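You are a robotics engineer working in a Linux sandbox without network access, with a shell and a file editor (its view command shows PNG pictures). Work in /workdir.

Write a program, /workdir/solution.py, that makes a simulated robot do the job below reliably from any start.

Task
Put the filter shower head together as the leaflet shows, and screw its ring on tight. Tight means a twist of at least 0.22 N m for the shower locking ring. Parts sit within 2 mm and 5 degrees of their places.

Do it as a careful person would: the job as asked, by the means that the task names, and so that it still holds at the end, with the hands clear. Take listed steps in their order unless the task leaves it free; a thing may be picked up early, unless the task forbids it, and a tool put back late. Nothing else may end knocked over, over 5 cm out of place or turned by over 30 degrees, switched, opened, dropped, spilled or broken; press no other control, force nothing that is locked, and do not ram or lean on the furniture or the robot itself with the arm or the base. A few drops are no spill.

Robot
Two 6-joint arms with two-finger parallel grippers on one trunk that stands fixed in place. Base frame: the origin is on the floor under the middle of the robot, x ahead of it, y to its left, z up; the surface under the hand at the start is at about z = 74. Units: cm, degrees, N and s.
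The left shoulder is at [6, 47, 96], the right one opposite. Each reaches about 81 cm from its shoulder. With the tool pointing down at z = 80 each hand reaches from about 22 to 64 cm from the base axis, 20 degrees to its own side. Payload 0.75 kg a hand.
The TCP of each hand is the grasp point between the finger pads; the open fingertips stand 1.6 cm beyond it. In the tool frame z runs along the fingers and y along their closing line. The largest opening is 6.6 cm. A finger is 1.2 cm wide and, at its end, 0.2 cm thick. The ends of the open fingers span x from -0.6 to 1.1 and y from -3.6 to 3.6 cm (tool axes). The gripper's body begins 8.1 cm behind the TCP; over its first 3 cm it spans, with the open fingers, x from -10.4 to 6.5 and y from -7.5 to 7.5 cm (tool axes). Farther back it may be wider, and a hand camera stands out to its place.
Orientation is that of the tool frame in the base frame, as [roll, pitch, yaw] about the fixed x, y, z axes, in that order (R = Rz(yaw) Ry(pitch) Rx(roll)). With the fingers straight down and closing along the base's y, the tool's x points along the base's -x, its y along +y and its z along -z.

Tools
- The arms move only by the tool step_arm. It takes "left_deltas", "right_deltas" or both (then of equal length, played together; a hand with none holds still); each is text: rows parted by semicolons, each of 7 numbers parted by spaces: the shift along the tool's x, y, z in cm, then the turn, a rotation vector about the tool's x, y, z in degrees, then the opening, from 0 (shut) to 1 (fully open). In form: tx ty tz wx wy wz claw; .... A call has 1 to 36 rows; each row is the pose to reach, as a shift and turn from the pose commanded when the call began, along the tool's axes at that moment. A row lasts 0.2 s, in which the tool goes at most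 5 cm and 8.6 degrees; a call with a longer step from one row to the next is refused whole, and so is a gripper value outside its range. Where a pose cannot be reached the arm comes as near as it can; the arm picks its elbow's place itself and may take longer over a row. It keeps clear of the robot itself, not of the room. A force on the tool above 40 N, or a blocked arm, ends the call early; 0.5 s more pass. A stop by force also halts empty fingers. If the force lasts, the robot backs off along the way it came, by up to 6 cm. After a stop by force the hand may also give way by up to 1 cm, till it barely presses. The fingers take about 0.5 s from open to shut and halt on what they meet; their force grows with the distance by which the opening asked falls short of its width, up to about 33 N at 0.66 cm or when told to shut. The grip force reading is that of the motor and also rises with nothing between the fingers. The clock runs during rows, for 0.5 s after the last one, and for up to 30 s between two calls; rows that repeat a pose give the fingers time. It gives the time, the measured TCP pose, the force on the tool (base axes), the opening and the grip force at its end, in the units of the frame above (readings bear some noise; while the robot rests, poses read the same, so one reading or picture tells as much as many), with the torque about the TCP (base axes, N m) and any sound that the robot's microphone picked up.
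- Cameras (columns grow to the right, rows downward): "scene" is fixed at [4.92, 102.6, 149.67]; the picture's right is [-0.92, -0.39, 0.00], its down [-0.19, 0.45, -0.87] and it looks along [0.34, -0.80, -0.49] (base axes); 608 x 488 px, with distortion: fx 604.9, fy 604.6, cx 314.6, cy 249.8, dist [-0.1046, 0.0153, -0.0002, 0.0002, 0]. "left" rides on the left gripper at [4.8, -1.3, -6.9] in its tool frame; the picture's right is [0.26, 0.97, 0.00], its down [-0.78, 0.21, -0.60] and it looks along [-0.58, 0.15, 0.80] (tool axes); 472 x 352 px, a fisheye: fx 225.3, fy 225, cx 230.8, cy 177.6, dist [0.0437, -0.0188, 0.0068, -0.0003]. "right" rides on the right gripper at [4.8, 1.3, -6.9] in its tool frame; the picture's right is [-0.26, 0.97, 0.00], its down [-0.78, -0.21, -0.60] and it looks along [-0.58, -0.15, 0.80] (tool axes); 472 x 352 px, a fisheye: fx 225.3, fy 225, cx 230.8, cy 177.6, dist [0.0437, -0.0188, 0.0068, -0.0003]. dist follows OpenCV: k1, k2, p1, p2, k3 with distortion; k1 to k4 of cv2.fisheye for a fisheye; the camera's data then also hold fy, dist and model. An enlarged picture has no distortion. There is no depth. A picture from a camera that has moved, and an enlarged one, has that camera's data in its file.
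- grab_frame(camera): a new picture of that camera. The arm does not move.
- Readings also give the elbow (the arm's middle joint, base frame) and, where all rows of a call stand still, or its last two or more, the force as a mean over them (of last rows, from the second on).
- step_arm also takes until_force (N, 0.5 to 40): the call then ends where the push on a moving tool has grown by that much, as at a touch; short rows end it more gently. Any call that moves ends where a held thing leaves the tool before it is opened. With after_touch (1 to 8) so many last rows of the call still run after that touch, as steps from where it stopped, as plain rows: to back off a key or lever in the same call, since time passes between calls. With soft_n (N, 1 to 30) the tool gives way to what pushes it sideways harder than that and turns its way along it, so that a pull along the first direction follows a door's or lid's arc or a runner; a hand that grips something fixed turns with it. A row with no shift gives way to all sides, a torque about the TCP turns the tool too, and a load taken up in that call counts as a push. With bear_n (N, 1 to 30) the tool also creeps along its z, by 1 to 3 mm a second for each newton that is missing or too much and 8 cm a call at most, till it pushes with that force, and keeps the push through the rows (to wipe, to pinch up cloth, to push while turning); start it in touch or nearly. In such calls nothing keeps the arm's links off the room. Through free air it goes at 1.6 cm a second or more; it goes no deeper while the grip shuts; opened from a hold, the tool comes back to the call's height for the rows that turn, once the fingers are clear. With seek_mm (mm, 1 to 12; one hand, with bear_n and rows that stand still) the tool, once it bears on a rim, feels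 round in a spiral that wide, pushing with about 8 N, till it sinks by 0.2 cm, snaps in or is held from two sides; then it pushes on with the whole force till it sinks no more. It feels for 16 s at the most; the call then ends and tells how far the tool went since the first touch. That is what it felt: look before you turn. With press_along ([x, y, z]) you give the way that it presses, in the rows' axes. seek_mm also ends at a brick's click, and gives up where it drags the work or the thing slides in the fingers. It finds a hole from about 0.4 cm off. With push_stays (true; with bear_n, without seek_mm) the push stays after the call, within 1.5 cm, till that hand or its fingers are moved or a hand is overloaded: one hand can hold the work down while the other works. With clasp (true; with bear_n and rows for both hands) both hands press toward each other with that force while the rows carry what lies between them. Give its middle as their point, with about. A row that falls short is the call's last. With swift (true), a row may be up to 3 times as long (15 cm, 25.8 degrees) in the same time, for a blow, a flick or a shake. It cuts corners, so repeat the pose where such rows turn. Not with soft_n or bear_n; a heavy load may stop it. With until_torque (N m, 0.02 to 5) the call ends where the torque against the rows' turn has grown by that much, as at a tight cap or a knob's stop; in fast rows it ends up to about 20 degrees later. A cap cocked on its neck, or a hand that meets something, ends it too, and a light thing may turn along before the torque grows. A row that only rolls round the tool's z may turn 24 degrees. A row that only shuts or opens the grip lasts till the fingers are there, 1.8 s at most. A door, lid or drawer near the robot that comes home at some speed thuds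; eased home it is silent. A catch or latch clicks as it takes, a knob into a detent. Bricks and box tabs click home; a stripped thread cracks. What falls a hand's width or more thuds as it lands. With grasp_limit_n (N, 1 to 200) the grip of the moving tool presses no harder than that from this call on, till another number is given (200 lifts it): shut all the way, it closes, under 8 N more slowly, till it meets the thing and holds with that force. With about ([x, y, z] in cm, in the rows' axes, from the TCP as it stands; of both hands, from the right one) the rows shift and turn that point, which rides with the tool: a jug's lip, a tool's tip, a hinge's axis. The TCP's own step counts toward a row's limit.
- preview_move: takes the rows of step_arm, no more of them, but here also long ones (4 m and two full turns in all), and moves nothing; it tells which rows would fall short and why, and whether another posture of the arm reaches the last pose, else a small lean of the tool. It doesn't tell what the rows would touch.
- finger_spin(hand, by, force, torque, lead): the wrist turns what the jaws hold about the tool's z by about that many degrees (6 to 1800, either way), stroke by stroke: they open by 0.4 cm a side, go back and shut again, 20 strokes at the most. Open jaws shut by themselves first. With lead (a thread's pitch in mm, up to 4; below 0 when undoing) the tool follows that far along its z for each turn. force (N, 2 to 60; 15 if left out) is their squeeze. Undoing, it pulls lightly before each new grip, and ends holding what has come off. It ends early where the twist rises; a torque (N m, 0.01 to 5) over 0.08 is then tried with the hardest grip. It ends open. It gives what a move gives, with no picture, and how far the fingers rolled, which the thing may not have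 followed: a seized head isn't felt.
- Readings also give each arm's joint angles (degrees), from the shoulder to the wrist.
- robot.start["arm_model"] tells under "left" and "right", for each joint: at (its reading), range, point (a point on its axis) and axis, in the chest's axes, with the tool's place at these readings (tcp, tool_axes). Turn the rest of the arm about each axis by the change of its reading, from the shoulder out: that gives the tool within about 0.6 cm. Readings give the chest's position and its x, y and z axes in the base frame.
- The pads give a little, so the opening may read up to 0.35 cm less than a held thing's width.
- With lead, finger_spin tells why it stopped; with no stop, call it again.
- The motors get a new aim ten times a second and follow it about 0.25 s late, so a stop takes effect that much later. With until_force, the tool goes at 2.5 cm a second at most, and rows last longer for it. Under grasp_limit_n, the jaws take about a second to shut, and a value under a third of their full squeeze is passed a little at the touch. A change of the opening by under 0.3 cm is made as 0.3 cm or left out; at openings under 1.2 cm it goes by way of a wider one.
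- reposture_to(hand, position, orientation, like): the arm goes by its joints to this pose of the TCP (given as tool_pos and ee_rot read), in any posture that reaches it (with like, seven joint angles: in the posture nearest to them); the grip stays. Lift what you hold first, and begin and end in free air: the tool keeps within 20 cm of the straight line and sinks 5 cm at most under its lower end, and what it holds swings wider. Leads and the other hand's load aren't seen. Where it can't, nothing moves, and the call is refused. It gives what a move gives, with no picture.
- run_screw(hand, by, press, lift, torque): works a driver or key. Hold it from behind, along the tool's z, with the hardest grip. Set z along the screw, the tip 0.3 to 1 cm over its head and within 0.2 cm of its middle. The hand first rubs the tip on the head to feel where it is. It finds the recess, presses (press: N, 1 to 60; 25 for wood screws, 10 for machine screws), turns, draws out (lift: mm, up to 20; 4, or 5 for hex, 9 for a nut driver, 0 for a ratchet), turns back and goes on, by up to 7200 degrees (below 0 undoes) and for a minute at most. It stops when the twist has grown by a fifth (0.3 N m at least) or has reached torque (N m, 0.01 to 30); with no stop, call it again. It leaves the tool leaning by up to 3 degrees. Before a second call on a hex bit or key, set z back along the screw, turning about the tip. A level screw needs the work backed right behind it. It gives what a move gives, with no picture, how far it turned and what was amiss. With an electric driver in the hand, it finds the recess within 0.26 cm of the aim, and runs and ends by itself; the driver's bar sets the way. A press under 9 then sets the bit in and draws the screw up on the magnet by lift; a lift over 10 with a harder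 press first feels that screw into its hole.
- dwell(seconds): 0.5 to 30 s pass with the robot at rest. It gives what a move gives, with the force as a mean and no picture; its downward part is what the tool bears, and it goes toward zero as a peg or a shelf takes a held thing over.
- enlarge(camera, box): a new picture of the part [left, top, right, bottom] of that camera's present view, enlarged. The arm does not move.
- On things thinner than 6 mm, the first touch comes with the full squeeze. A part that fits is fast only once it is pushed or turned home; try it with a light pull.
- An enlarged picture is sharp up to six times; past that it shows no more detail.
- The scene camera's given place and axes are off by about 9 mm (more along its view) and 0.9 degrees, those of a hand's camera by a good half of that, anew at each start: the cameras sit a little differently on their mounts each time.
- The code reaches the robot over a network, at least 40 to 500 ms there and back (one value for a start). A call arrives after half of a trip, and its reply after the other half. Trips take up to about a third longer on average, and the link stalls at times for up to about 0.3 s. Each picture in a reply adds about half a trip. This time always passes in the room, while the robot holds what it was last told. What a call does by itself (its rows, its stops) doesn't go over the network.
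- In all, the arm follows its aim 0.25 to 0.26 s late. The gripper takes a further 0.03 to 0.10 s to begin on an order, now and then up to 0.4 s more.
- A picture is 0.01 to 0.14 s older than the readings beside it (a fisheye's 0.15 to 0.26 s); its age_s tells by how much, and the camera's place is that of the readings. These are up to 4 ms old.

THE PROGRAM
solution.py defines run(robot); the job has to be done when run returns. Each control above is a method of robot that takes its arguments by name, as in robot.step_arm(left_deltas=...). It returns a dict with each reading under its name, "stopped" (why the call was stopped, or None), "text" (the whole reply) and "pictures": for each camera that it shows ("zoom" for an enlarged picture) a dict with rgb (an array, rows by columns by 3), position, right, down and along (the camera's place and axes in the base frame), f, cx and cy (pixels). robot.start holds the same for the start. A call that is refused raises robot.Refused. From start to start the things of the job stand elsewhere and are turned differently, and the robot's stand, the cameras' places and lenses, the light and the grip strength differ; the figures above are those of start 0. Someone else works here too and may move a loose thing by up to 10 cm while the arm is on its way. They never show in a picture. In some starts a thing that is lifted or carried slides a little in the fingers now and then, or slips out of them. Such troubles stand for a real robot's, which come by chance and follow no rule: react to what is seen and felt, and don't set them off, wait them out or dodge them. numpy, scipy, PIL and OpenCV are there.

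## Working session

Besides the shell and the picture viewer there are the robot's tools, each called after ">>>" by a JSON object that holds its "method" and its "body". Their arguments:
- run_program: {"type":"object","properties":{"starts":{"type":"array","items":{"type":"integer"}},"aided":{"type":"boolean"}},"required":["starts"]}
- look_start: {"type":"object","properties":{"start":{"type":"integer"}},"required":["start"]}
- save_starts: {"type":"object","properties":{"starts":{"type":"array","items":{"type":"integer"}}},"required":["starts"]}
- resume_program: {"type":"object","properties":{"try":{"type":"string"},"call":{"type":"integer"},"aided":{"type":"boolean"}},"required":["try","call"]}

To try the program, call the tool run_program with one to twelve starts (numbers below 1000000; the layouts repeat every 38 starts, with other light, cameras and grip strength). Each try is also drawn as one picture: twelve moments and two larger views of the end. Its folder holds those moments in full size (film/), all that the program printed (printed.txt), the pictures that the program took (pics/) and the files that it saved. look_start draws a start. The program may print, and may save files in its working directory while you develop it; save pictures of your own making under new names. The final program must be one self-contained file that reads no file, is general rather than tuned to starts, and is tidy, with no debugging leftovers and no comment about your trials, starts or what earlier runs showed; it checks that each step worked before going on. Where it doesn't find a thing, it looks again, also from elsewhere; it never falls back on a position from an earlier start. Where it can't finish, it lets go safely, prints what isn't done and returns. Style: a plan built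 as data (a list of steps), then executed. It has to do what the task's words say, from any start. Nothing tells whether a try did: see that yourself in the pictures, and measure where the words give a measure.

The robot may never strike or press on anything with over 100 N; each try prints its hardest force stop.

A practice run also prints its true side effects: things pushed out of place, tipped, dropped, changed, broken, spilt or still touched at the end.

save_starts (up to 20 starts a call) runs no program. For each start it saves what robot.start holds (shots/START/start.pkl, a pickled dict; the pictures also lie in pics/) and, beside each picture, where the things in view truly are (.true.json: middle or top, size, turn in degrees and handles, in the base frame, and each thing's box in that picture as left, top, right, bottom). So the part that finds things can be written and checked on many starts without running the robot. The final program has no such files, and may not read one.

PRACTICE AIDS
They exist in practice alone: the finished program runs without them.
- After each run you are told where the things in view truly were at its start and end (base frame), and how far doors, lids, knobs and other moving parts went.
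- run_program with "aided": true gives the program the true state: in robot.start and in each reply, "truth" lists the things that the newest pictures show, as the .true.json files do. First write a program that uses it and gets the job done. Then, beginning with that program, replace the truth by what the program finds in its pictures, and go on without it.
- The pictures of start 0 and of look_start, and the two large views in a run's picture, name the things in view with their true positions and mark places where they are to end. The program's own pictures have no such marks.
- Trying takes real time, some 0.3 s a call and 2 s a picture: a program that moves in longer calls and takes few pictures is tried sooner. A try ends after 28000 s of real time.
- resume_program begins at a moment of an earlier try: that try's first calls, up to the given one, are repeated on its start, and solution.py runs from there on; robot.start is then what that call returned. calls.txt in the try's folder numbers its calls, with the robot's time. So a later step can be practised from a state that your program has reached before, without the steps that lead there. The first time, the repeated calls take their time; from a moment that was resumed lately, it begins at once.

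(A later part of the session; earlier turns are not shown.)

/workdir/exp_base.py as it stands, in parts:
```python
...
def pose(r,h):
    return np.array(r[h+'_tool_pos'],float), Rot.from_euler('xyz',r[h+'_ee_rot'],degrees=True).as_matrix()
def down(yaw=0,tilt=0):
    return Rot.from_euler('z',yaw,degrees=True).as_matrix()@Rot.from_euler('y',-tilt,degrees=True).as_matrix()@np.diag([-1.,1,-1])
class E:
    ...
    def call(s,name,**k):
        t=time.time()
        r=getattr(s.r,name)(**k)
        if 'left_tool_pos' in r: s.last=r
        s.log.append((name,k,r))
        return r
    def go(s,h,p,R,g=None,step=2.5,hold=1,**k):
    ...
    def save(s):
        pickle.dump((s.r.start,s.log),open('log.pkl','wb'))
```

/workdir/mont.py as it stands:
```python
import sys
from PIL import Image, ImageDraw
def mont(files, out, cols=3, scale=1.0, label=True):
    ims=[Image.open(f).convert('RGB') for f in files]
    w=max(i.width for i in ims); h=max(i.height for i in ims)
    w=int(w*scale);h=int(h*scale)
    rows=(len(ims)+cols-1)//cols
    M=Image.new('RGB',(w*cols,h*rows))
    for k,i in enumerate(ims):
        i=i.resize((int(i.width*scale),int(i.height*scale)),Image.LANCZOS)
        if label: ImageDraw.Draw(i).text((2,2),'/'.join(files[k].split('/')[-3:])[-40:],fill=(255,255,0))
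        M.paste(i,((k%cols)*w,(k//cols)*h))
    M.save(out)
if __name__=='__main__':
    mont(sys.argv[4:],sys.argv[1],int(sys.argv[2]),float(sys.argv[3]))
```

```bash
cd /workdir; head -c 3500 runs/003_start2/printed.txt; ls runs/003_start2/pics; cat runs/003_start2/calls.txt; python3 mont.py /tmp/m1.png 2 1.5 runs/003_start2/pics/00[1-9]*.png
```

```text
go left err [-0.09 -0.23 -0.34] [0.5 0.8 0. ] None [9.1, -8.5, 3.9] [0.25, 0.31, 0.01] [42.8, -4.3, 0.0, 107.3, 0.2, 77.9, 12.7] 2.2 []
clock: 2.2
left_tool_pos: [29.91, 24.77, 99.66]
left_ee_rot: [180.0, -0.9, 150.0]
left_contact_force: [9.1, -8.5, 3.9]
left_torque: [0.25, 0.31, 0.01]
left_opening: 6.59
left_grip_force: 0.1
left_joint angles: [42.8, -4.3, 0.0, 107.3, 0.2, 77.9, 12.7]
left_elbow: [8.7, 44.49, 126.4]
right_tool_pos: [32.78, -13.37, 99.75]
right_ee_rot: [-179.4, -0.3, -180.0]
right_contact_force: [-2.7, -2.7, -2.9]
right_torque: [0.27, -0.14, -0.02]
right_opening: 6.59
right_grip_force: 0.1
right_joint angles: [51.5, 14.9, 0.0, 82.3, -0.1, 83.5, 51.5]
right_elbow: [14.39, -36.5, 123.51]
left joints allow a turn about the tool's z of: [180.0, -160.0]
chest position: [0.01, 0.01, 95.99]
chest axes: [[1.0, 0.0, 0.0], [0.0, 1.0, 0.0], [0.0, 0.0, 1.0]]
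5.895736455917358
go right err [ 0.06 -0.21  0.2 ] [-0.3  0.1  0. ] None [-11.3, -18.3, -0.3] [-0.02, 0.04, 0.03] [56.7, 43.1, 0.0, 61.7, -0.1, 75.5, 56.6] 4.7 []
go right err [0.11 0.09 0.18] [ 0.3 -0.3  0.1] None [-5.8, -8.6, 0.6] [-0.26, 0.24, 0.02] [56.8, 43.2, 0.0, 61.6, -0.1, 74.8, 56.7] 5.7 []
clock: 5.7
left_tool_pos: [29.89, 24.82, 99.64]
left_ee_rot: [180.0, -0.8, 150.1]
left_contact_force: [8.1, -8.2, 1.3]
left_torque: [0.21, 0.28, 0.05]
left_opening: 6.59
left_grip_force: 0.1
left_joint angles: [42.8, -4.4, 0.0, 107.4, 0.2, 77.9, 12.7]
left_elbow: [8.7, 44.49, 126.4]
right_tool_pos: [35.61, -1.81, 86.18]
right_ee_rot: [179.7, 0.3, -179.9]
right_contact_force: [-5.8, -8.6, 0.6]
right_torque: [-0.26, 0.24, 0.02]
right_opening: 6.59
right_grip_force: 0.0
right_joint angles: [56.8, 43.2, 0.0, 61.6, -0.1, 74.8, 56.7]
right_elbow: [19.59, -26.19, 113.81]
right joints allow a turn about the tool's z of: [110.0, -230.0]
chest position: [0.01, 0.01, 95.99]
chest axes: [[1.0, 0.0, 0.0], [0.0, 1.0, 0.0], [0.0, 0.0, 1.0]]
15.266115665435791
1.91 times; it has an f, cx and cy of its own dict_keys(['stopped', 'text', '1.91 times; it has an f, cx and cy of its own', 'truth', 'pictures'])
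0.49 times; it has an f, cx and cy of its own
go right err [ 0.08  0.09 -0.03] [ 0.1 -0.2  0.1] None [-6.0, -9.1, 1.7] [0.17, -0.21, 0.07] [56.8, 43.4, 0.0, 61.6, -0.1, 74.8, 56.7] 7.8 []
1.91 times; it has an f, cx and cy of its own
25.27836585044861
taken
right hand would fall short: row 1 (row 1: joint 2 at its end (1 is at the shoulder); short by 10.1 cm and 0.0 degrees; no clear posture reaches the last pose from here) dict_keys(['stopped', 'text', 'right hand would fall short', 'truth', 'pictures'])
clock: 9.6
left_tool_pos: [29.84, 24.86, 99.66]
left_ee_rot: [180.0, -0.8, 150.1]
left_contact_force: [6.3, -6.3, 0.8]
left_mean force: [6.46, -6.48, 1.03]
left_torque: [0.14, 0.2, -0.01]
left_opening: 6.59
left_grip_force: 0.1
left_joint angles: [42.7, -4.5, 0.0, 107.5, 0.2, 77.8, 12.7]
left_elbow: [8.58, 44.6, 126.4]
right_tool_pos: [35.57, -1.8, 85.96]
right_ee_rot: [179.9, 0.2, -179.9]
right_contact_force: [-4.4, -7.9, 0.5]
right_mean force: [-4.93, -8.49, 1.07]
right_torque: [0.14, -0.16, 0.06]
right_opening: 0.0
right_grip_force: 25.9
right_joint angles: [56.9, 43.5, 0.0, 61.5, -0.1, 74.8, 56.7]
right_elbow: [19.6, -26.09, 113.7]
chest position: [0.01, 0.01, 95.99]
chest axes: [[1.0, 0.0, 0.0], [0.0, 1.0, 0.0], [0.0, 0.0, 1.0]] dict_keys(['stopped', 'text', 'clock', 'left_tool_pos', 'left_ee_rot', 'left_contact_force', 'left_mean force', 'left_torque', 'left_opening', 'left_grip_force', 'lef000_left.json
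000_left.png
000_right.json
000_right.png
000_scene.json
000_scene.png
005_zoom.json
005_zoom.png
006_zoom.json
006_zoom.png
008_zoom.json
008_zoom.png
009_scene.json
009_scene.png
1 2.2 s step_arm
2 4.7 s step_arm
3 5.7 s step_arm
4 5.9 s enlarge
5 6.1 s enlarge
6 7.8 s step_arm
7 8.0 s enlarge
8 8.2 s grab_frame
9 8.4 s preview_move
10 9.6 s dwell
11 10.4 s step_arm
12 11.3 s step_arm
13 12.1 s step_arm
14 13.0 s step_arm
15 13.8 s step_arm
16 14.7 s step_arm
17 15.6 s step_arm
18 16.4 s step_arm
19 17.4 s step_arm
20 18.2 s step_arm
```

View /tmp/m1.png

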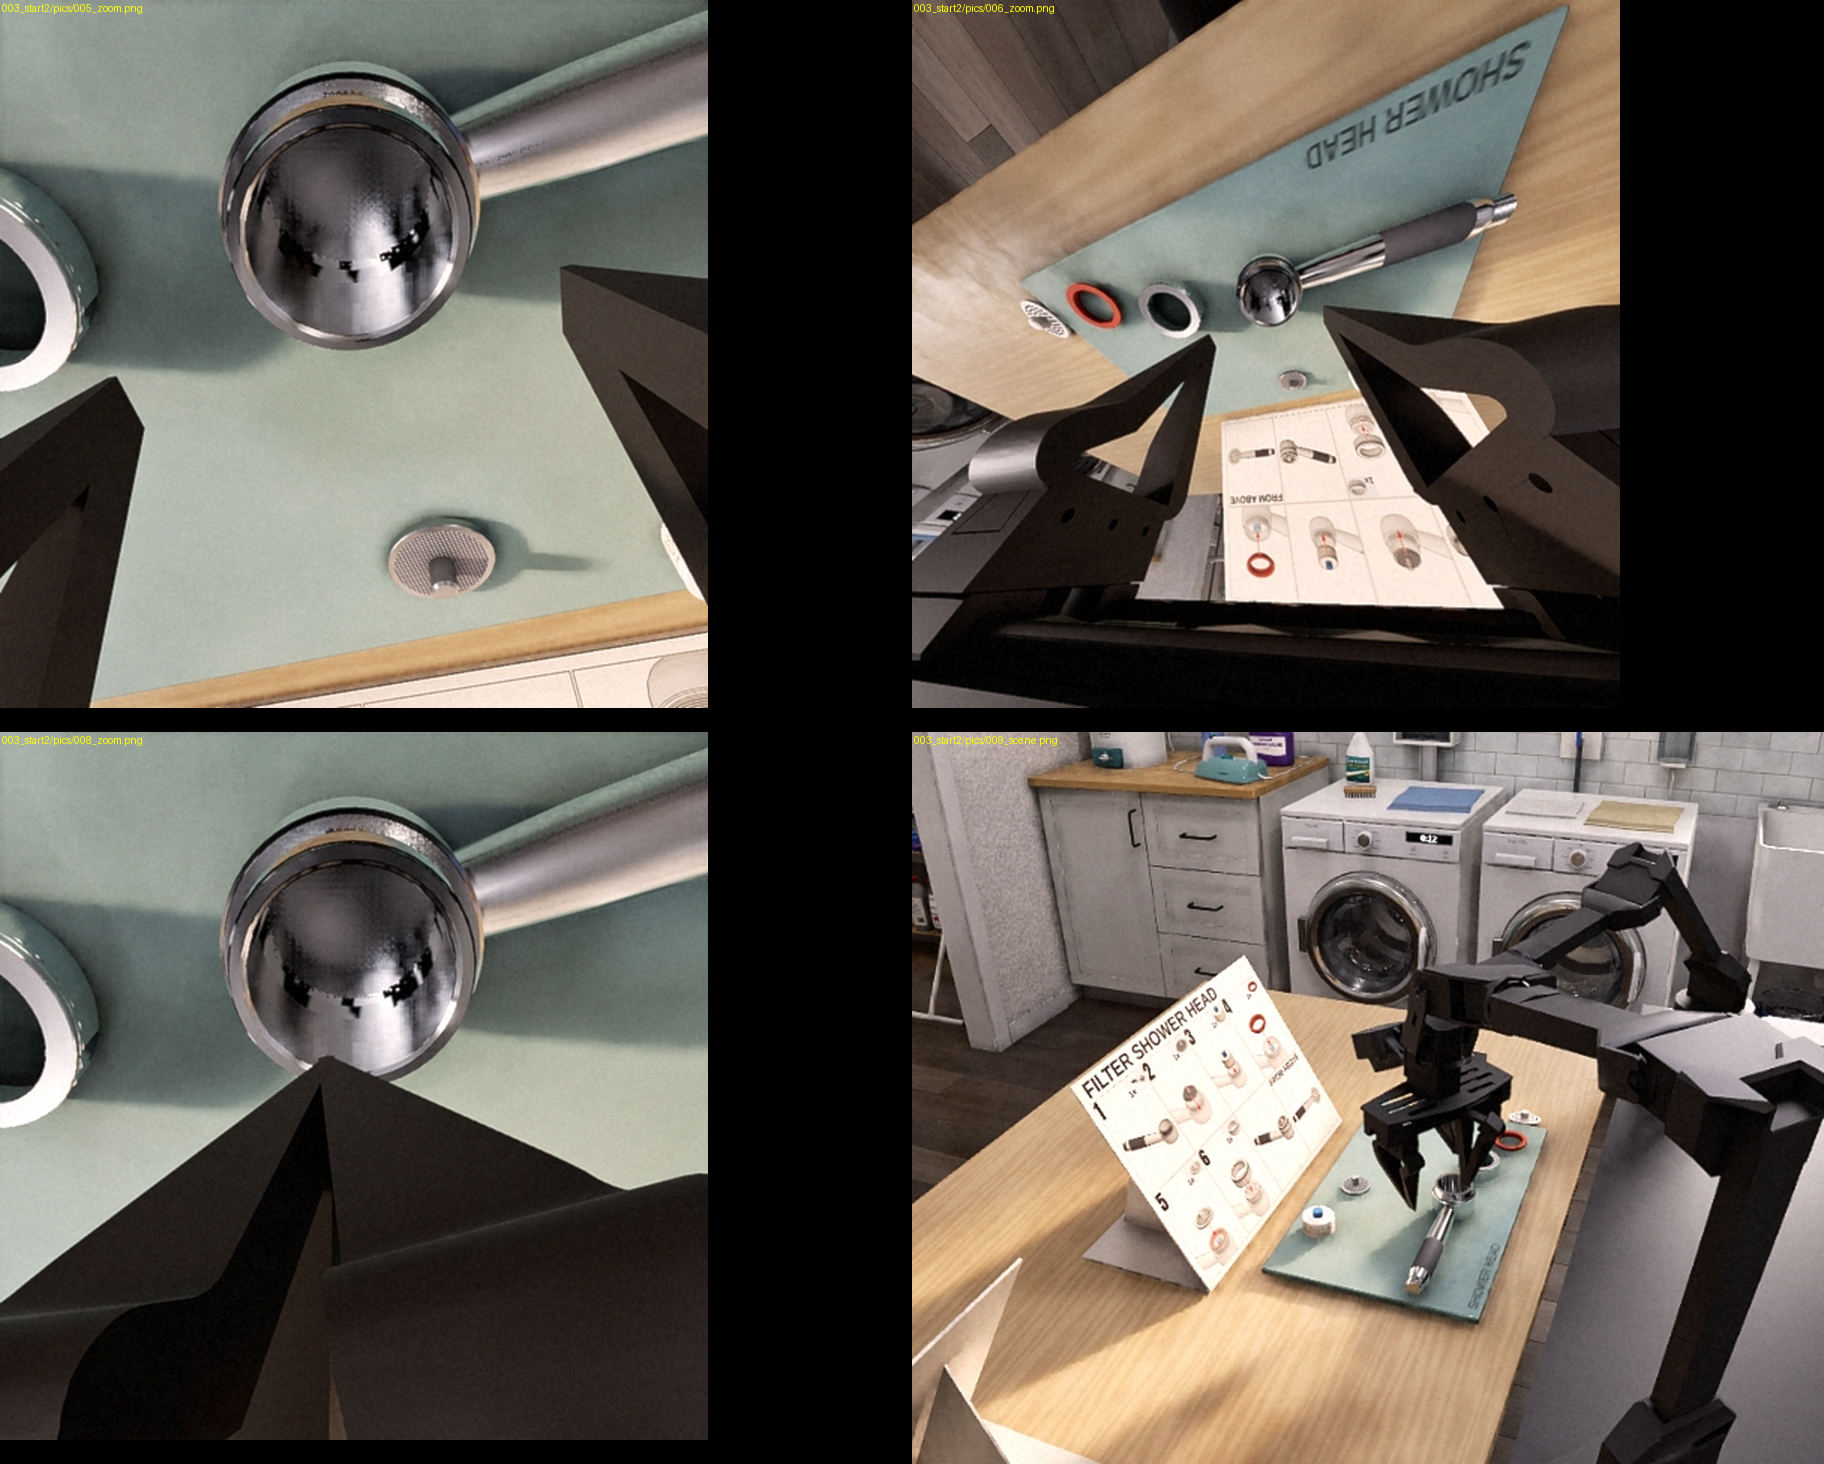

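```bash
cd /workdir; cat runs/003_start2/pics/005_zoom.json; echo; cat runs/003_start2/pics/006_zoom.json; echo; ls -la runs/003_start2
cat >> exp_base.py <<'EOF'
def proj(c,P):
    import cv2
    v=np.array([c['right'],c['down'],c['along']])@(np.array(P,float)-c['position'])
    x,y=v[:2]/v[2]; r=np.hypot(x,y)
    if c.get('model')=='fisheye':
        t=np.arctan2(np.hypot(*v[:2]),v[2]);k=c['dist']; td=t*(1+k[0]*t**2+k[1]*t**4+k[2]*t**6+k[3]*t**8); u=v[:2]/np.hypot(*v[:2])*td
    elif 'dist' in c:
        k=c['dist']; u=np.array([x,y])*(1+k[0]*r*r+k[1]*r**4)
    else: u=np.array([x,y])
    return np.array([c['f']*u[0]+c['cx'],c.get('fy',c['f'])*u[1]+c['cy']]),np.linalg.norm(v)
def zoom(e,cam,P,half):
    c=dict(e.r.start['pictures'][cam])
    if cam!='scene':
        p0,R0=pose(e.r.start,cam); p1,R1=pose(e.last,cam); D=R1@R0.T
        c['position']=p1+D@(c['position']-p0)
        for k in ['right','down','along']: c[k]=D@c[k]
    u,d=proj(c,P); h=half/d*c['f']
    H,W=c['rgb'].shape[:2]
    box=[int(max(0,u[0]-h)),int(max(0,u[1]-h)),int(min(W,u[0]+h)),int(min(H,u[1]+h))]
    try:
        r=e.call('enlarge',camera=cam,box=box); print('zoom',cam,box,r['text']); return r
    except Exception as x: print('refused',box,x)
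def things(e):
    th={t['name'].split()[-1]:t for t in e.r.start['truth']}
    b=th['body']; a=np.radians(b['yaw'])
    P={k:np.array(t['centre']) for k,t in th.items()}
    P['cup']=np.array(b['centre'])+7.6*np.array([np.cos(a),np.sin(a),0])
    return P,th
SH={'left':np.array([6,47.]),'right':np.array([6,-47.])}
def bearing(h,p): return np.degrees(np.arctan2(p[1]-SH[h][1],p[0]-SH[h][0]))
EOF
cat exp_base.py > solution.py; cat >> solution.py <<'EOF'
def run(robot):
    e=E(robot); t=time.time()
    P,th=things(e)
    e.go('left',[25,50,100],down(0),step=4); e.go('right',[25,-30,100],down(0),step=4)
    print(time.time()-t)
    for k in ['strainer','filter','seal','plate','ring','cup']: zoom(e,'scene',P[k],4.5)
    zoom(e,'scene',P['body'],12)
    print(time.time()-t)
    c=robot.start['pictures']['scene']
    h='right' if c['position'][1]>0 else 'left'
    p=np.array([32,-5 if h=='right' else 5,92.])
    v=c['position']-p; az=np.degrees(np.arctan2(v[1],v[0])); el=np.degrees(np.arctan2(v[2],np.hypot(*v[:2])))
    print('az el',az,el)
    for yaw in [az,az-90*np.sign(az)]:
        e.go(h,p,down(yaw),step=4)
        zoom(e,'scene',p+[0,0,2],7); zoom(e,'scene',p+[0,0,10],20)
    e.go(h,p,down(az),g=0,hold=4); zoom(e,'scene',p+[0,0,2],7)
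    print(time.time()-t)
    e.save()
EOF
```

```text
{"position": [30.8, -0.54, 93.07], "right": [0.2549, 0.967, 0.0073], "down": [0.7731, -0.2083, 0.5991], "along": [0.5808, -0.1471, -0.8006], "f": 430.8, "cx": 224.7, "cy": 303.0, "age_s": 0.2}
{"position": [30.8, -0.54, 93.07], "right": [0.2549, 0.967, 0.0074], "down": [0.7731, -0.2083, 0.5991], "along": [0.5808, -0.147, -0.8006], "f": 110.1, "cx": 235.8, "cy": 235.8, "age_s": 0.195}
total 5896
drwxr-xr-x 4 agent agent    4096 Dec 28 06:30 .
drwxr-xr-x 4 agent agent    4096 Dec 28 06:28 ..
-rw-r--r-- 1 agent agent     361 Jan  1  1970 calls.txt
drwxr-xr-x 2 agent agent    4096 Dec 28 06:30 film
-rw-r--r-- 1 agent agent 1153649 Jan  1  1970 film.png
-rw-r--r-- 1 agent agent 4846146 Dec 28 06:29 log.pkl
drwxr-xr-x 2 agent agent    4096 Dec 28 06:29 pics
-rw-r--r-- 1 agent agent    4607 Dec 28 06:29 printed.txt
-rw-r--r-- 1 agent agent    2440 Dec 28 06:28 solution.py
```

>>> {"method": "run_program", "body": {"starts": [8,10,7], "aided": true}}

```text
start 8: the program ran to its end; ended at 23 s after 17 calls; force stops 0; side effects: none; picture: runs/004_start8/film.png
truly, at the start (base frame, cm): hand shower body middle [38.0, 21.2, 77.5], turned -63.0 degrees; mesh strainer middle [30.2, -7.6, 76.1], turned 37.0 degrees; bead filter middle [43.6, -4.4, 76.8], turned -141.0 degrees; shower seal middle [53.6, 11.1, 75.6], turned -105.0 degrees; spray plate middle [45.4, -14.4, 74.9], turned 84.0 degrees; shower locking ring middle [34.2, 6.6, 76.2], turned -88.0 degrees; green work board middle [40.4, 14.4, 74.6], turned -88.0 degrees; shower head leaflet middle [70.3, 8.9, 87.3], turned -88.0 degrees
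truly, at the end (base frame, cm): hand shower body middle [38.0, 21.2, 77.5], turned -63.0 degrees; mesh strainer middle [30.2, -7.6, 76.1], turned 37.0 degrees; bead filter middle [43.6, -4.4, 76.8], turned -141.0 degrees; shower seal middle [53.6, 11.1, 75.6], turned -105.0 degrees; spray plate middle [45.4, -14.4, 74.9], turned 84.0 degrees; shower locking ring middle [34.2, 6.6, 76.2], turned -88.0 degrees; green work board middle [40.4, 14.4, 74.6], turned -88.0 degrees; boat funnel middle [39.5, 73.5, 76.2], turned -90.0 degrees; boat funnel middle [39.5, 79.0, 76.2], turned -90.0 degrees; funnel crown middle [31.5, 81.1, 74.6], turned -90.0 degrees; shower head leaflet middle [70.3, 8.9, 87.3], turned -88.0 degrees
go left err [0.17 0.08 0.07] [-0.5 -0.   0.1] None [10.6, -0.1, 2.3] [0.11, -0.31, 0.03] [-9.7, -30.6, 0.0, 129.8, 0.5, 81.0, -9.8] 2.5 []
go right err [0.18 0.28 0.05] [ 0.2 -0.  -0.1] None [8.2, 8.3, 2.6] [-0.24, 0.17, 0.01] [41.9, -17.8, 0.0, 120.1, 0.2, 77.7, 41.9] 4.7 []
13.13501787185669
zoom scene [377, 258, 434, 315] 8.49 times; it has an f, cx and cy of its own
zoom scene [290, 245, 347, 302] 8.51 times; it has an f, cx and cy of its own
zoom scene [182, 289, 243, 350] 7.87 times; it has an f, cx and cy of its own
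zoom scene [305, 226, 357, 278] 9.34 times; it has an f, cx and cy of its own
zoom scene [317, 300, 381, 365] 7.42 times; it has an f, cx and cy of its own
zoom scene [243, 312, 310, 379] 7.17 times; it has an f, cx and cy of its own
zoom scene [180, 289, 374, 483] 2.44 times; it has an f, cx and cy of its own
30.324313163757324
az el 104.98173476456473 26.10566263961865
go right err [ 0.01 -0.54  0.28] [ 0.2 -0.3 -0.3] None [-8.1, -13.7, -2.5] [0.16, -0.15, -0.04] [57.9, 28.9, 0.0, 74.9, -0.2, 76.0, -46.7] 12.5 []
zoom scene [348, 136, 448, 236] 4.81 times; it has an f, cx and cy of its own
zoom scene [253, 0, 551, 280] 1.68 times; it has an f, cx and cy of its own
go right err [-0.11  0.13 -0.03] [-0.  -0.2  0.3] None [-0.6, -2.6, 3.0] [-0.21, 0.23, 0.04] [58.5, 30.2, 0.0, 73.2, -0.2, 76.5, 43.2] 17.1 []
zoom scene [348, 136, 448, 236] 4.81 times; it has an f, cx and cy of its own
zoom scene [253, 0, 551, 280] 1.68 times; it has an f, cx and cy of its own
go right err [-0.11  0.15 -0.02] [ 0.1  0.1 -0.2] None [-5.9, -9.1, -1.1] [0.2, -0.2, -0.03] [58.4, 30.3, 0.0, 73.0, 0.1, 76.7, -46.4] 22.4 []
zoom scene [348, 136, 448, 236] 4.81 times; it has an f, cx and cy of its own
79.85859990119934

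start 10: the program ran to its end; ended at 21 s after 17 calls; force stops 0; side effects: none; picture: runs/004_start10/film.png
truly, at the start (base frame, cm): hand shower body middle [35.9, 7.4, 77.5], turned 2.0 degrees; mesh strainer middle [36.9, -18.3, 76.1], turned -36.0 degrees; bead filter middle [52.8, -2.8, 76.8], turned 57.0 degrees; shower seal middle [53.7, -10.3, 75.6], turned -12.0 degrees; spray plate middle [35.0, 16.7, 76.1], turned -111.0 degrees; shower locking ring middle [43.7, -5.7, 76.2], turned -91.0 degrees; green work board middle [40.3, 3.2, 74.6], turned -89.0 degrees; shower head leaflet middle [69.8, 8.7, 87.3], turned -90.0 degrees
truly, at the end (base frame, cm): hand shower body middle [35.9, 7.4, 77.5], turned 2.0 degrees; mesh strainer middle [36.9, -18.3, 76.1], turned -36.0 degrees; bead filter middle [52.8, -2.8, 76.8], turned 57.0 degrees; shower seal middle [53.7, -10.3, 75.6], turned -12.0 degrees; spray plate middle [35.0, 16.7, 76.1], turned -111.0 degrees; shower locking ring middle [43.7, -5.7, 76.2], turned -91.0 degrees; green work board middle [40.3, 3.2, 74.6], turned -89.0 degrees; shower head leaflet middle [69.8, 8.7, 87.3], turned -90.0 degrees
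go left err [ 0.29 -0.08 -0.16] [-0.9 -0.   0.1] None [12.0, 0.4, 2.5] [0.12, -0.36, 0.02] [-9.5, -30.3, 0.0, 130.1, 0.9, 80.4, -9.6] 2.5 []
go right err [ 0.2   0.19 -0.01] [ 0.2 -0.2  0.1] None [8.2, 8.7, 2.7] [0.17, -0.25, 0.03] [41.8, -18.0, 0.0, 120.4, 0.1, 77.4, 41.7] 4.8 []
13.00839877128601
zoom scene [332, 320, 383, 371] 9.42 times; it has an f, cx and cy of its own
zoom scene [384, 273, 428, 316] 11.21 times; it has an f, cx and cy of its own
zoom scene [402, 293, 448, 338] 10.67 times; it has an f, cx and cy of its own
zoom scene [278, 251, 318, 291] 12.15 times; it has an f, cx and cy of its own
zoom scene [346, 286, 392, 332] 10.51 times; it has an f, cx and cy of its own
zoom scene [325, 256, 367, 297] 11.83 times; it has an f, cx and cy of its own
zoom scene [255, 224, 369, 338] 4.25 times; it has an f, cx and cy of its own
27.60503649711609
az el -103.77222646319296 18.256522046547744
go left err [-0.16  0.38 -0.45] [ 0.9 -0.4  0.1] None [-9.4, 14.9, -2.3] [-0.27, -0.18, 0.05] [58.5, 29.9, 0.0, 74.5, -0.9, 76.1, -45.0] 11.2 []
zoom scene [261, 175, 332, 246] 6.83 times; it has an f, cx and cy of its own
zoom scene [192, 67, 400, 275] 2.31 times; it has an f, cx and cy of its own
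go left err [-0.19  0.01 -0.11] [ 0.5 -0.  -0.5] None [-8.7, 13.6, -1.5] [0.13, 0.11, -0.07] [58.5, 30.3, 0.0, 73.2, -0.3, 76.9, 44.2] 15.5 []
zoom scene [261, 175, 332, 246] 6.83 times; it has an f, cx and cy of its own
zoom scene [192, 67, 400, 275] 2.31 times; it has an f, cx and cy of its own
go left err [ 0.05 -0.14 -0.04] [-0.2 -0.1  0.3] None [-0.6, -1.5, 1.7] [0.3, 0.1, 0.01] [58.3, 30.4, 0.0, 73.0, 0.0, 76.5, -45.3] 20.4 []
zoom scene [261, 175, 332, 246] 6.83 times; it has an f, cx and cy of its own
74.1651976108551

start 7: the program ran to its end; ended at 17 s after 17 calls; force stops 0; side effects: none; picture: runs/004_start7/film.png
truly, at the start (base frame, cm): hand shower body middle [43.9, 17.6, 77.5], turned -66.0 degrees; mesh strainer middle [30.8, -8.0, 75.8], turned 113.0 degrees; bead filter middle [56.0, 12.0, 76.8], turned 157.0 degrees; shower seal middle [44.2, -10.1, 75.6], turned -147.0 degrees; spray plate middle [52.5, -11.3, 76.1], turned 99.0 degrees; shower locking ring middle [39.4, 3.3, 76.2], turned -91.0 degrees; green work board middle [46.0, 10.7, 74.6], turned -91.0 degrees
truly, at the end (base frame, cm): hand shower body middle [43.9, 17.6, 77.5], turned -66.0 degrees; mesh strainer middle [30.8, -8.0, 75.8], turned 113.0 degrees; bead filter middle [56.0, 12.0, 76.8], turned 157.0 degrees; shower seal middle [44.2, -10.1, 75.6], turned -147.0 degrees; spray plate middle [52.5, -11.3, 76.1], turned 99.0 degrees; shower locking ring middle [39.4, 3.3, 76.2], turned -91.0 degrees; green work board middle [46.0, 10.7, 74.6], turned -91.0 degrees; shower head leaflet middle [75.4, 6.7, 87.3], turned -91.0 degrees
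go left err [ 0.2  0.  -0.1] [-0.5  0.6  0. ] None [10.7, 0.5, 3.9] [0.05, 0.21, -0.01] [-9.3, -30.1, 0.0, 129.8, 0.4, 81.0, -9.4] 2.2 []
go right err [ 0.23  0.14 -0.34] [ 0.1  0.6 -0. ] None [7.1, 8.1, 2.8] [-0.27, 0.15, -0.04] [41.3, -17.5, 0.0, 120.5, 0.5, 77.3, 41.2] 4.2 []
11.338587284088135
zoom scene [215, 378, 281, 445] 6.98 times; it has an f, cx and cy of its own
zoom scene [351, 256, 404, 310] 8.97 times; it has an f, cx and cy of its own
zoom scene [318, 371, 384, 437] 7.15 times; it has an f, cx and cy of its own
zoom scene [380, 363, 445, 428] 7.20 times; it has an f, cx and cy of its own
zoom scene [263, 309, 322, 369] 8.01 times; it has an f, cx and cy of its own
zoom scene [300, 266, 356, 322] 8.66 times; it has an f, cx and cy of its own
zoom scene [228, 201, 370, 342] 3.43 times; it has an f, cx and cy of its own
22.921390533447266
az el -94.49169769494681 34.84436810184941
go left err [0.3  0.2  0.19] [ 0.6 -1.   0.2] None [-9.5, 16.3, -3.2] [-0.26, -0.12, 0.05] [58.3, 30.0, 0.0, 73.1, -1.2, 76.9, -35.8] 8.9 []
zoom scene [177, 188, 284, 294] 4.55 times; it has an f, cx and cy of its own
zoom scene [63, 25, 387, 348] 1.45 times; it has an f, cx and cy of its own
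go left err [-0.22 -0.16 -0.12] [-0.  -0.2 -0.4] None [-1.3, 0.4, 3.1] [0.03, -0.01, -0.02] [58.6, 30.2, 0.0, 73.4, -0.1, 76.3, 53.7] 12.6 []
zoom scene [177, 188, 284, 294] 4.55 times; it has an f, cx and cy of its own
zoom scene [63, 25, 387, 348] 1.45 times; it has an f, cx and cy of its own
go left err [-0.15 -0.07 -0.2 ] [ 0.1 -0.1 -0.1] None [-0.5, -1.2, 0.9] [-0.19, -0.13, 0.01] [58.5, 30.3, 0.0, 73.5, -0.1, 76.3, -36.1] 16.9 []
zoom scene [177, 188, 284, 294] 4.55 times; it has an f, cx and cy of its own
62.55228281021118
```

```bash
cd /workdir; ls runs; ls runs/*start10/pics
```

```text
002_start0
003_start2
004_start10
004_start7
004_start8
000_left.json
000_left.png
000_right.json
000_right.png
000_scene.json
000_scene.png
003_zoom.json
003_zoom.png
005_zoom.json
005_zoom.png
006_zoom.json
006_zoom.png
007_zoom.json
007_zoom.png
008_zoom.json
008_zoom.png
009_zoom.json
009_zoom.png
010_zoom.json
010_zoom.png
013_zoom.json
013_zoom.png
014_zoom.json
014_zoom.png
016_zoom.json
016_zoom.png
017_zoom.json
017_zoom.png
020_zoom.json
020_zoom.png
```

```bash
cd /workdir; P=runs/004_start8/pics; python3 mont.py /tmp/m1.png 3 1 $P/00[3-9]_zoom.png; P=runs/004_start10/pics;  python3 mont.py /tmp/m2.png 3 1 $P/01[3-9]_zoom.png $P/020_zoom.png runs/004_start8/pics/017_zoom.png
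```

```text
(no output)
```

View /tmp/m1.png

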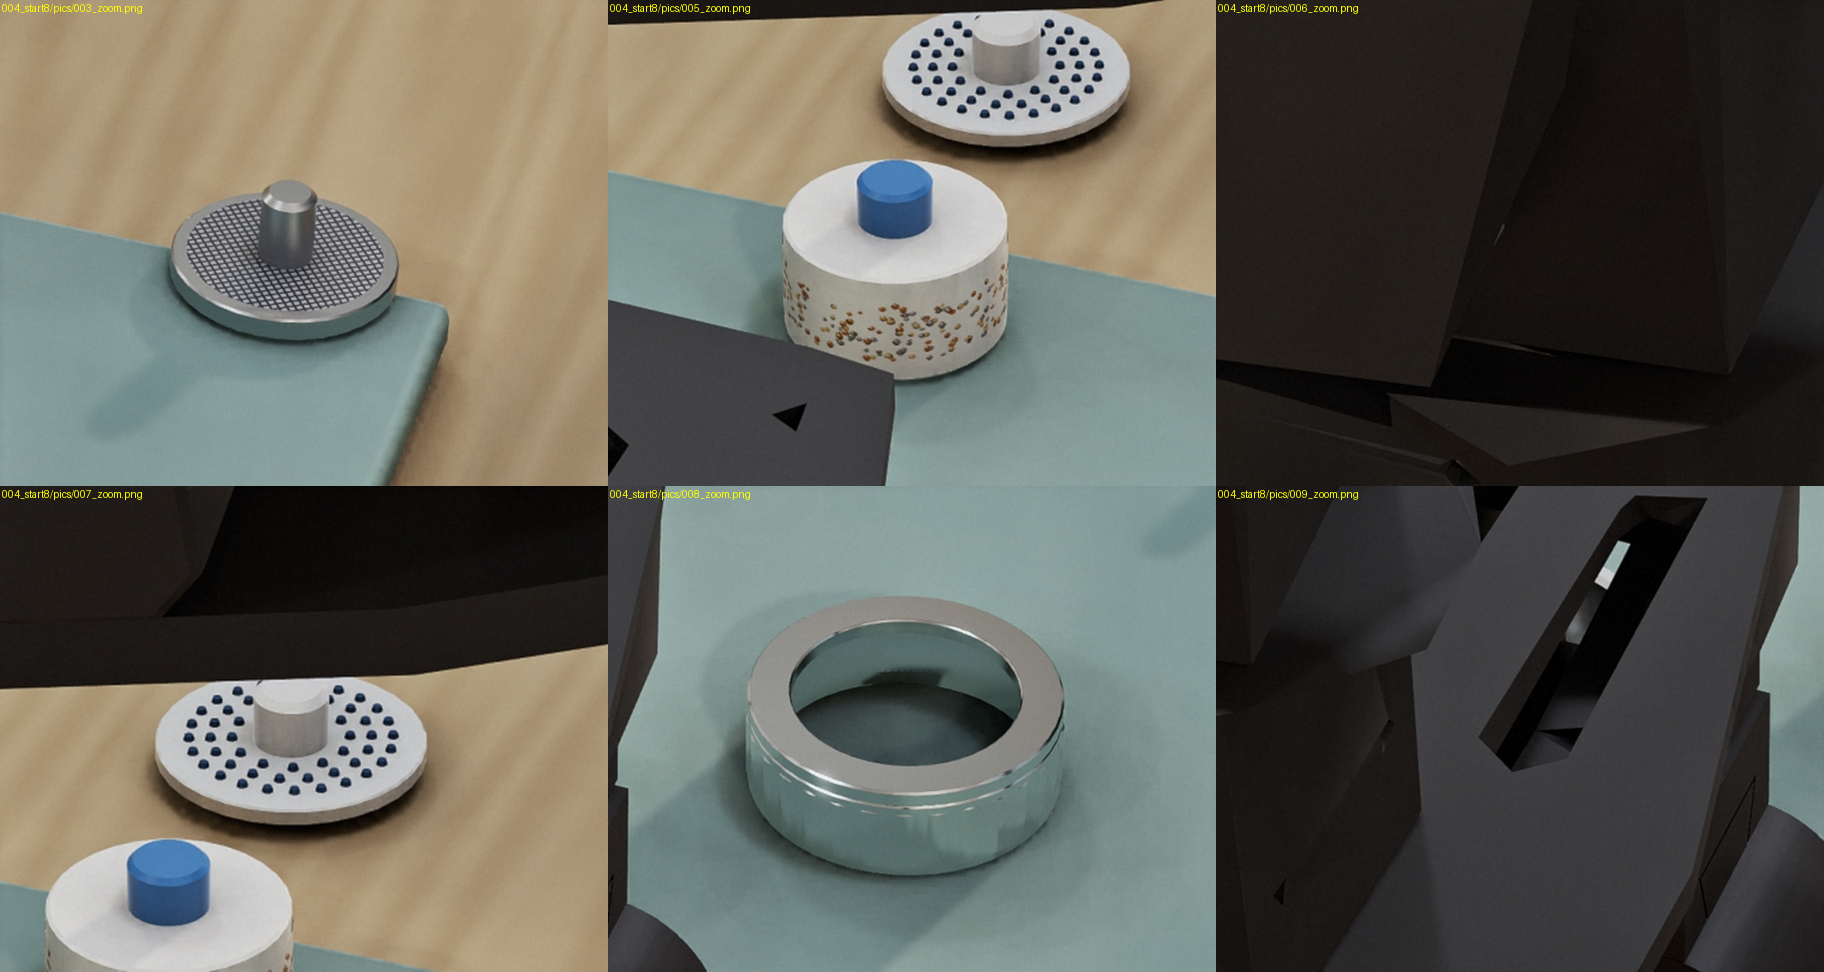

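View /tmp/m2.png

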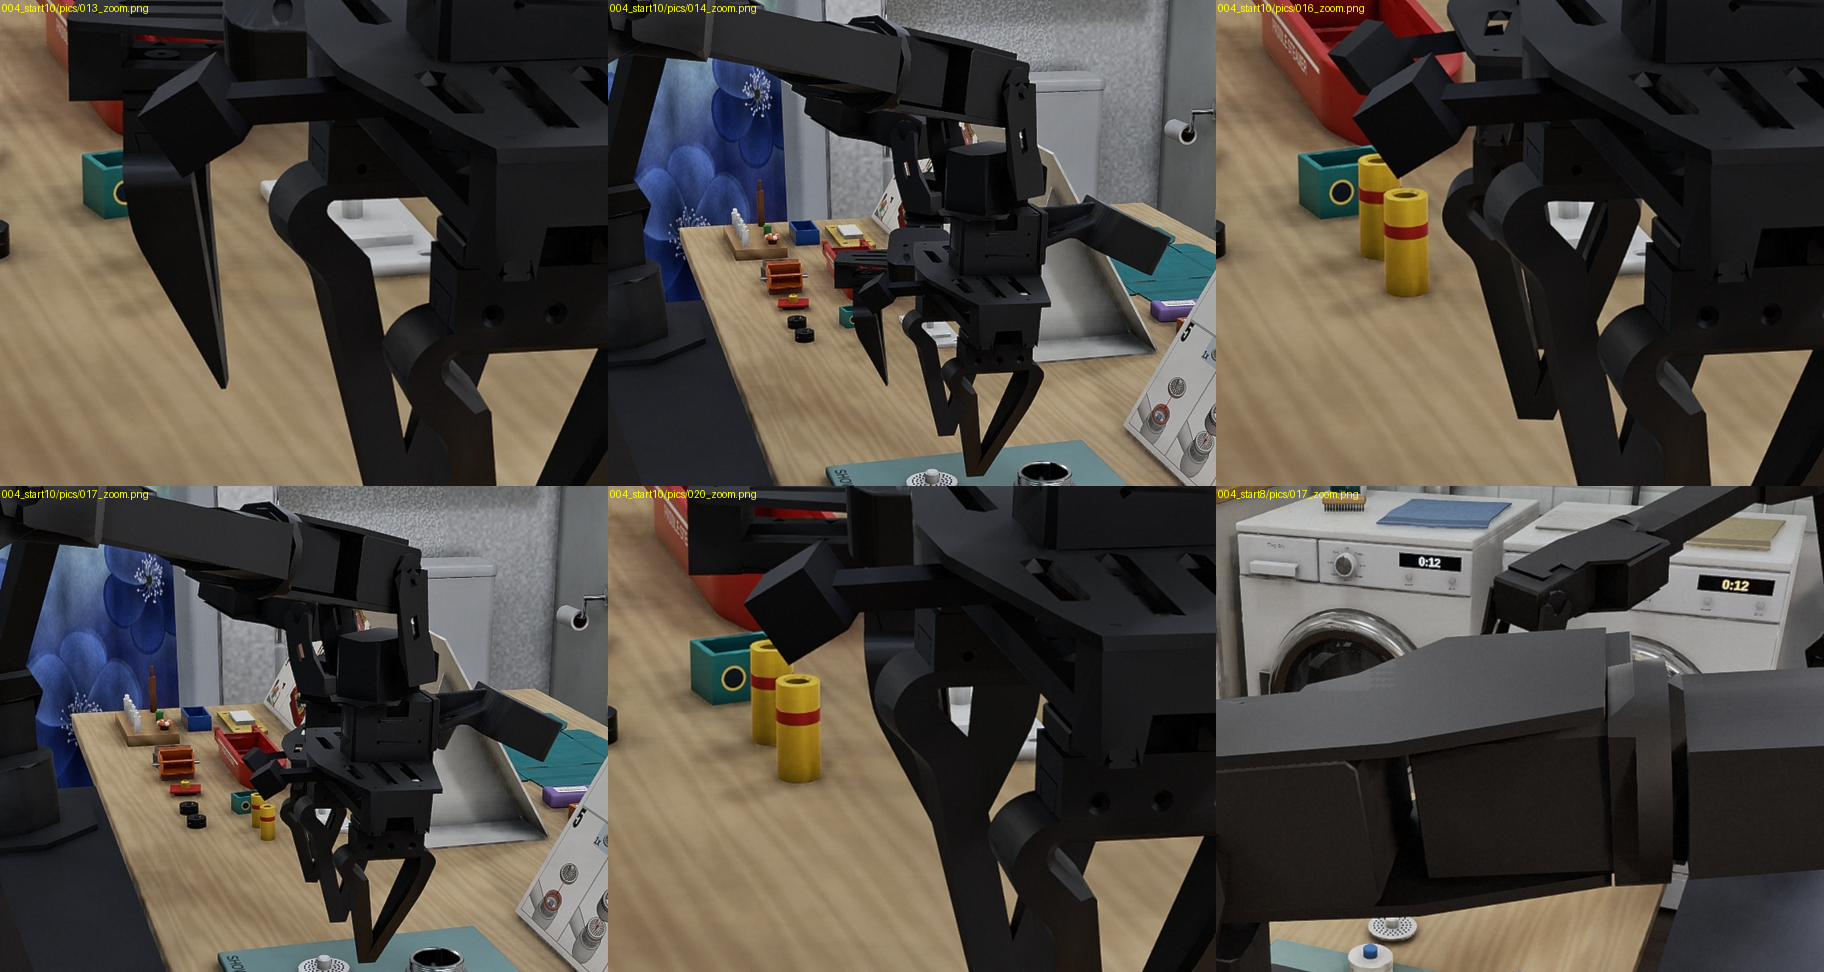

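```bash
cd /workdir; cat >> exp_base.py <<'EOF'
def go2(e,T,step=4.5):
    D={}
    for h,(p,R) in T.items():
        p0,R0=pose(e.last,h); D[h]=(R0.T@(np.array(p)-p0),Rot.from_matrix(R0.T@R).as_rotvec(degrees=True))
    n=int(max(max(1,np.ceil(np.linalg.norm(d)/step),np.ceil(np.linalg.norm(w)/8)) for d,w in D.values()))
    k={h+'_deltas':';'.join(' '.join('%.3f'%v for v in np.r_[d*min(1,i/n),w*min(1,i/n),e.grip[h]]) for i in range(1,n+2)) for h,(d,w) in D.items()}
    r=e.call('step_arm',**k)
    for h,(p,R) in T.items():
        p1,R1=pose(r,h); print('go',h,'err',(p1-p).round(2),Rot.from_matrix(R1@R.T).as_rotvec(degrees=True).round(1),r['stopped'],r[h+'_joint angles'],r['clock'])
def reach_pose(h,p):
    b=bearing(h,p); d=np.linalg.norm(p[:2]-SH[h])
    for t in range(0,50,2):
        if np.hypot(d-20*np.sin(np.radians(t)),p[2]+20*np.cos(np.radians(t))-96)<57.5: break
    return p,down(b,t)
EOF
cat exp_base.py > solution.py; cat >> solution.py <<'EOF'
def run(robot):
    e=E(robot); t=time.time()
    P,th=things(e)
    for x,y in [(29,14),(45,21)]:
        go2(e,{'left':([x,y+2,107],down(0)),'right':([x,-y+2,107],down(0))})
        for h in ['left','right']:
            for box in ([60,0,245,140],[215,0,400,140]): e.call('enlarge',camera=h,box=box)
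    park={'left':([28,36,100],down(0)),'right':([28,-36,100],down(0))}
    jobs={'left':[],'right':[]}
    for k in ['strainer','filter','seal','plate','ring','cup']:
        h=min(SH,key=lambda h:np.linalg.norm(P[k][:2]-SH[h])); jobs[h].append(k)
    for h,o in [('left','right'),('right','left')]:
        for i,k in enumerate(jobs[h]):
            T={h:reach_pose(h,P[k]+[0,0,8])}
            if i==0:
                go2(e,{o:park[o],h:reach_pose(h,np.r_[P[k][:2]*0.8+0.2*SH[h],94])})
            go2(e,T)
            zoom(e,h,P[k],5.5); e.log[-1][1]['what']=k
    print(time.time()-t)
    e.save()
EOF
```

```text
(no output)
```

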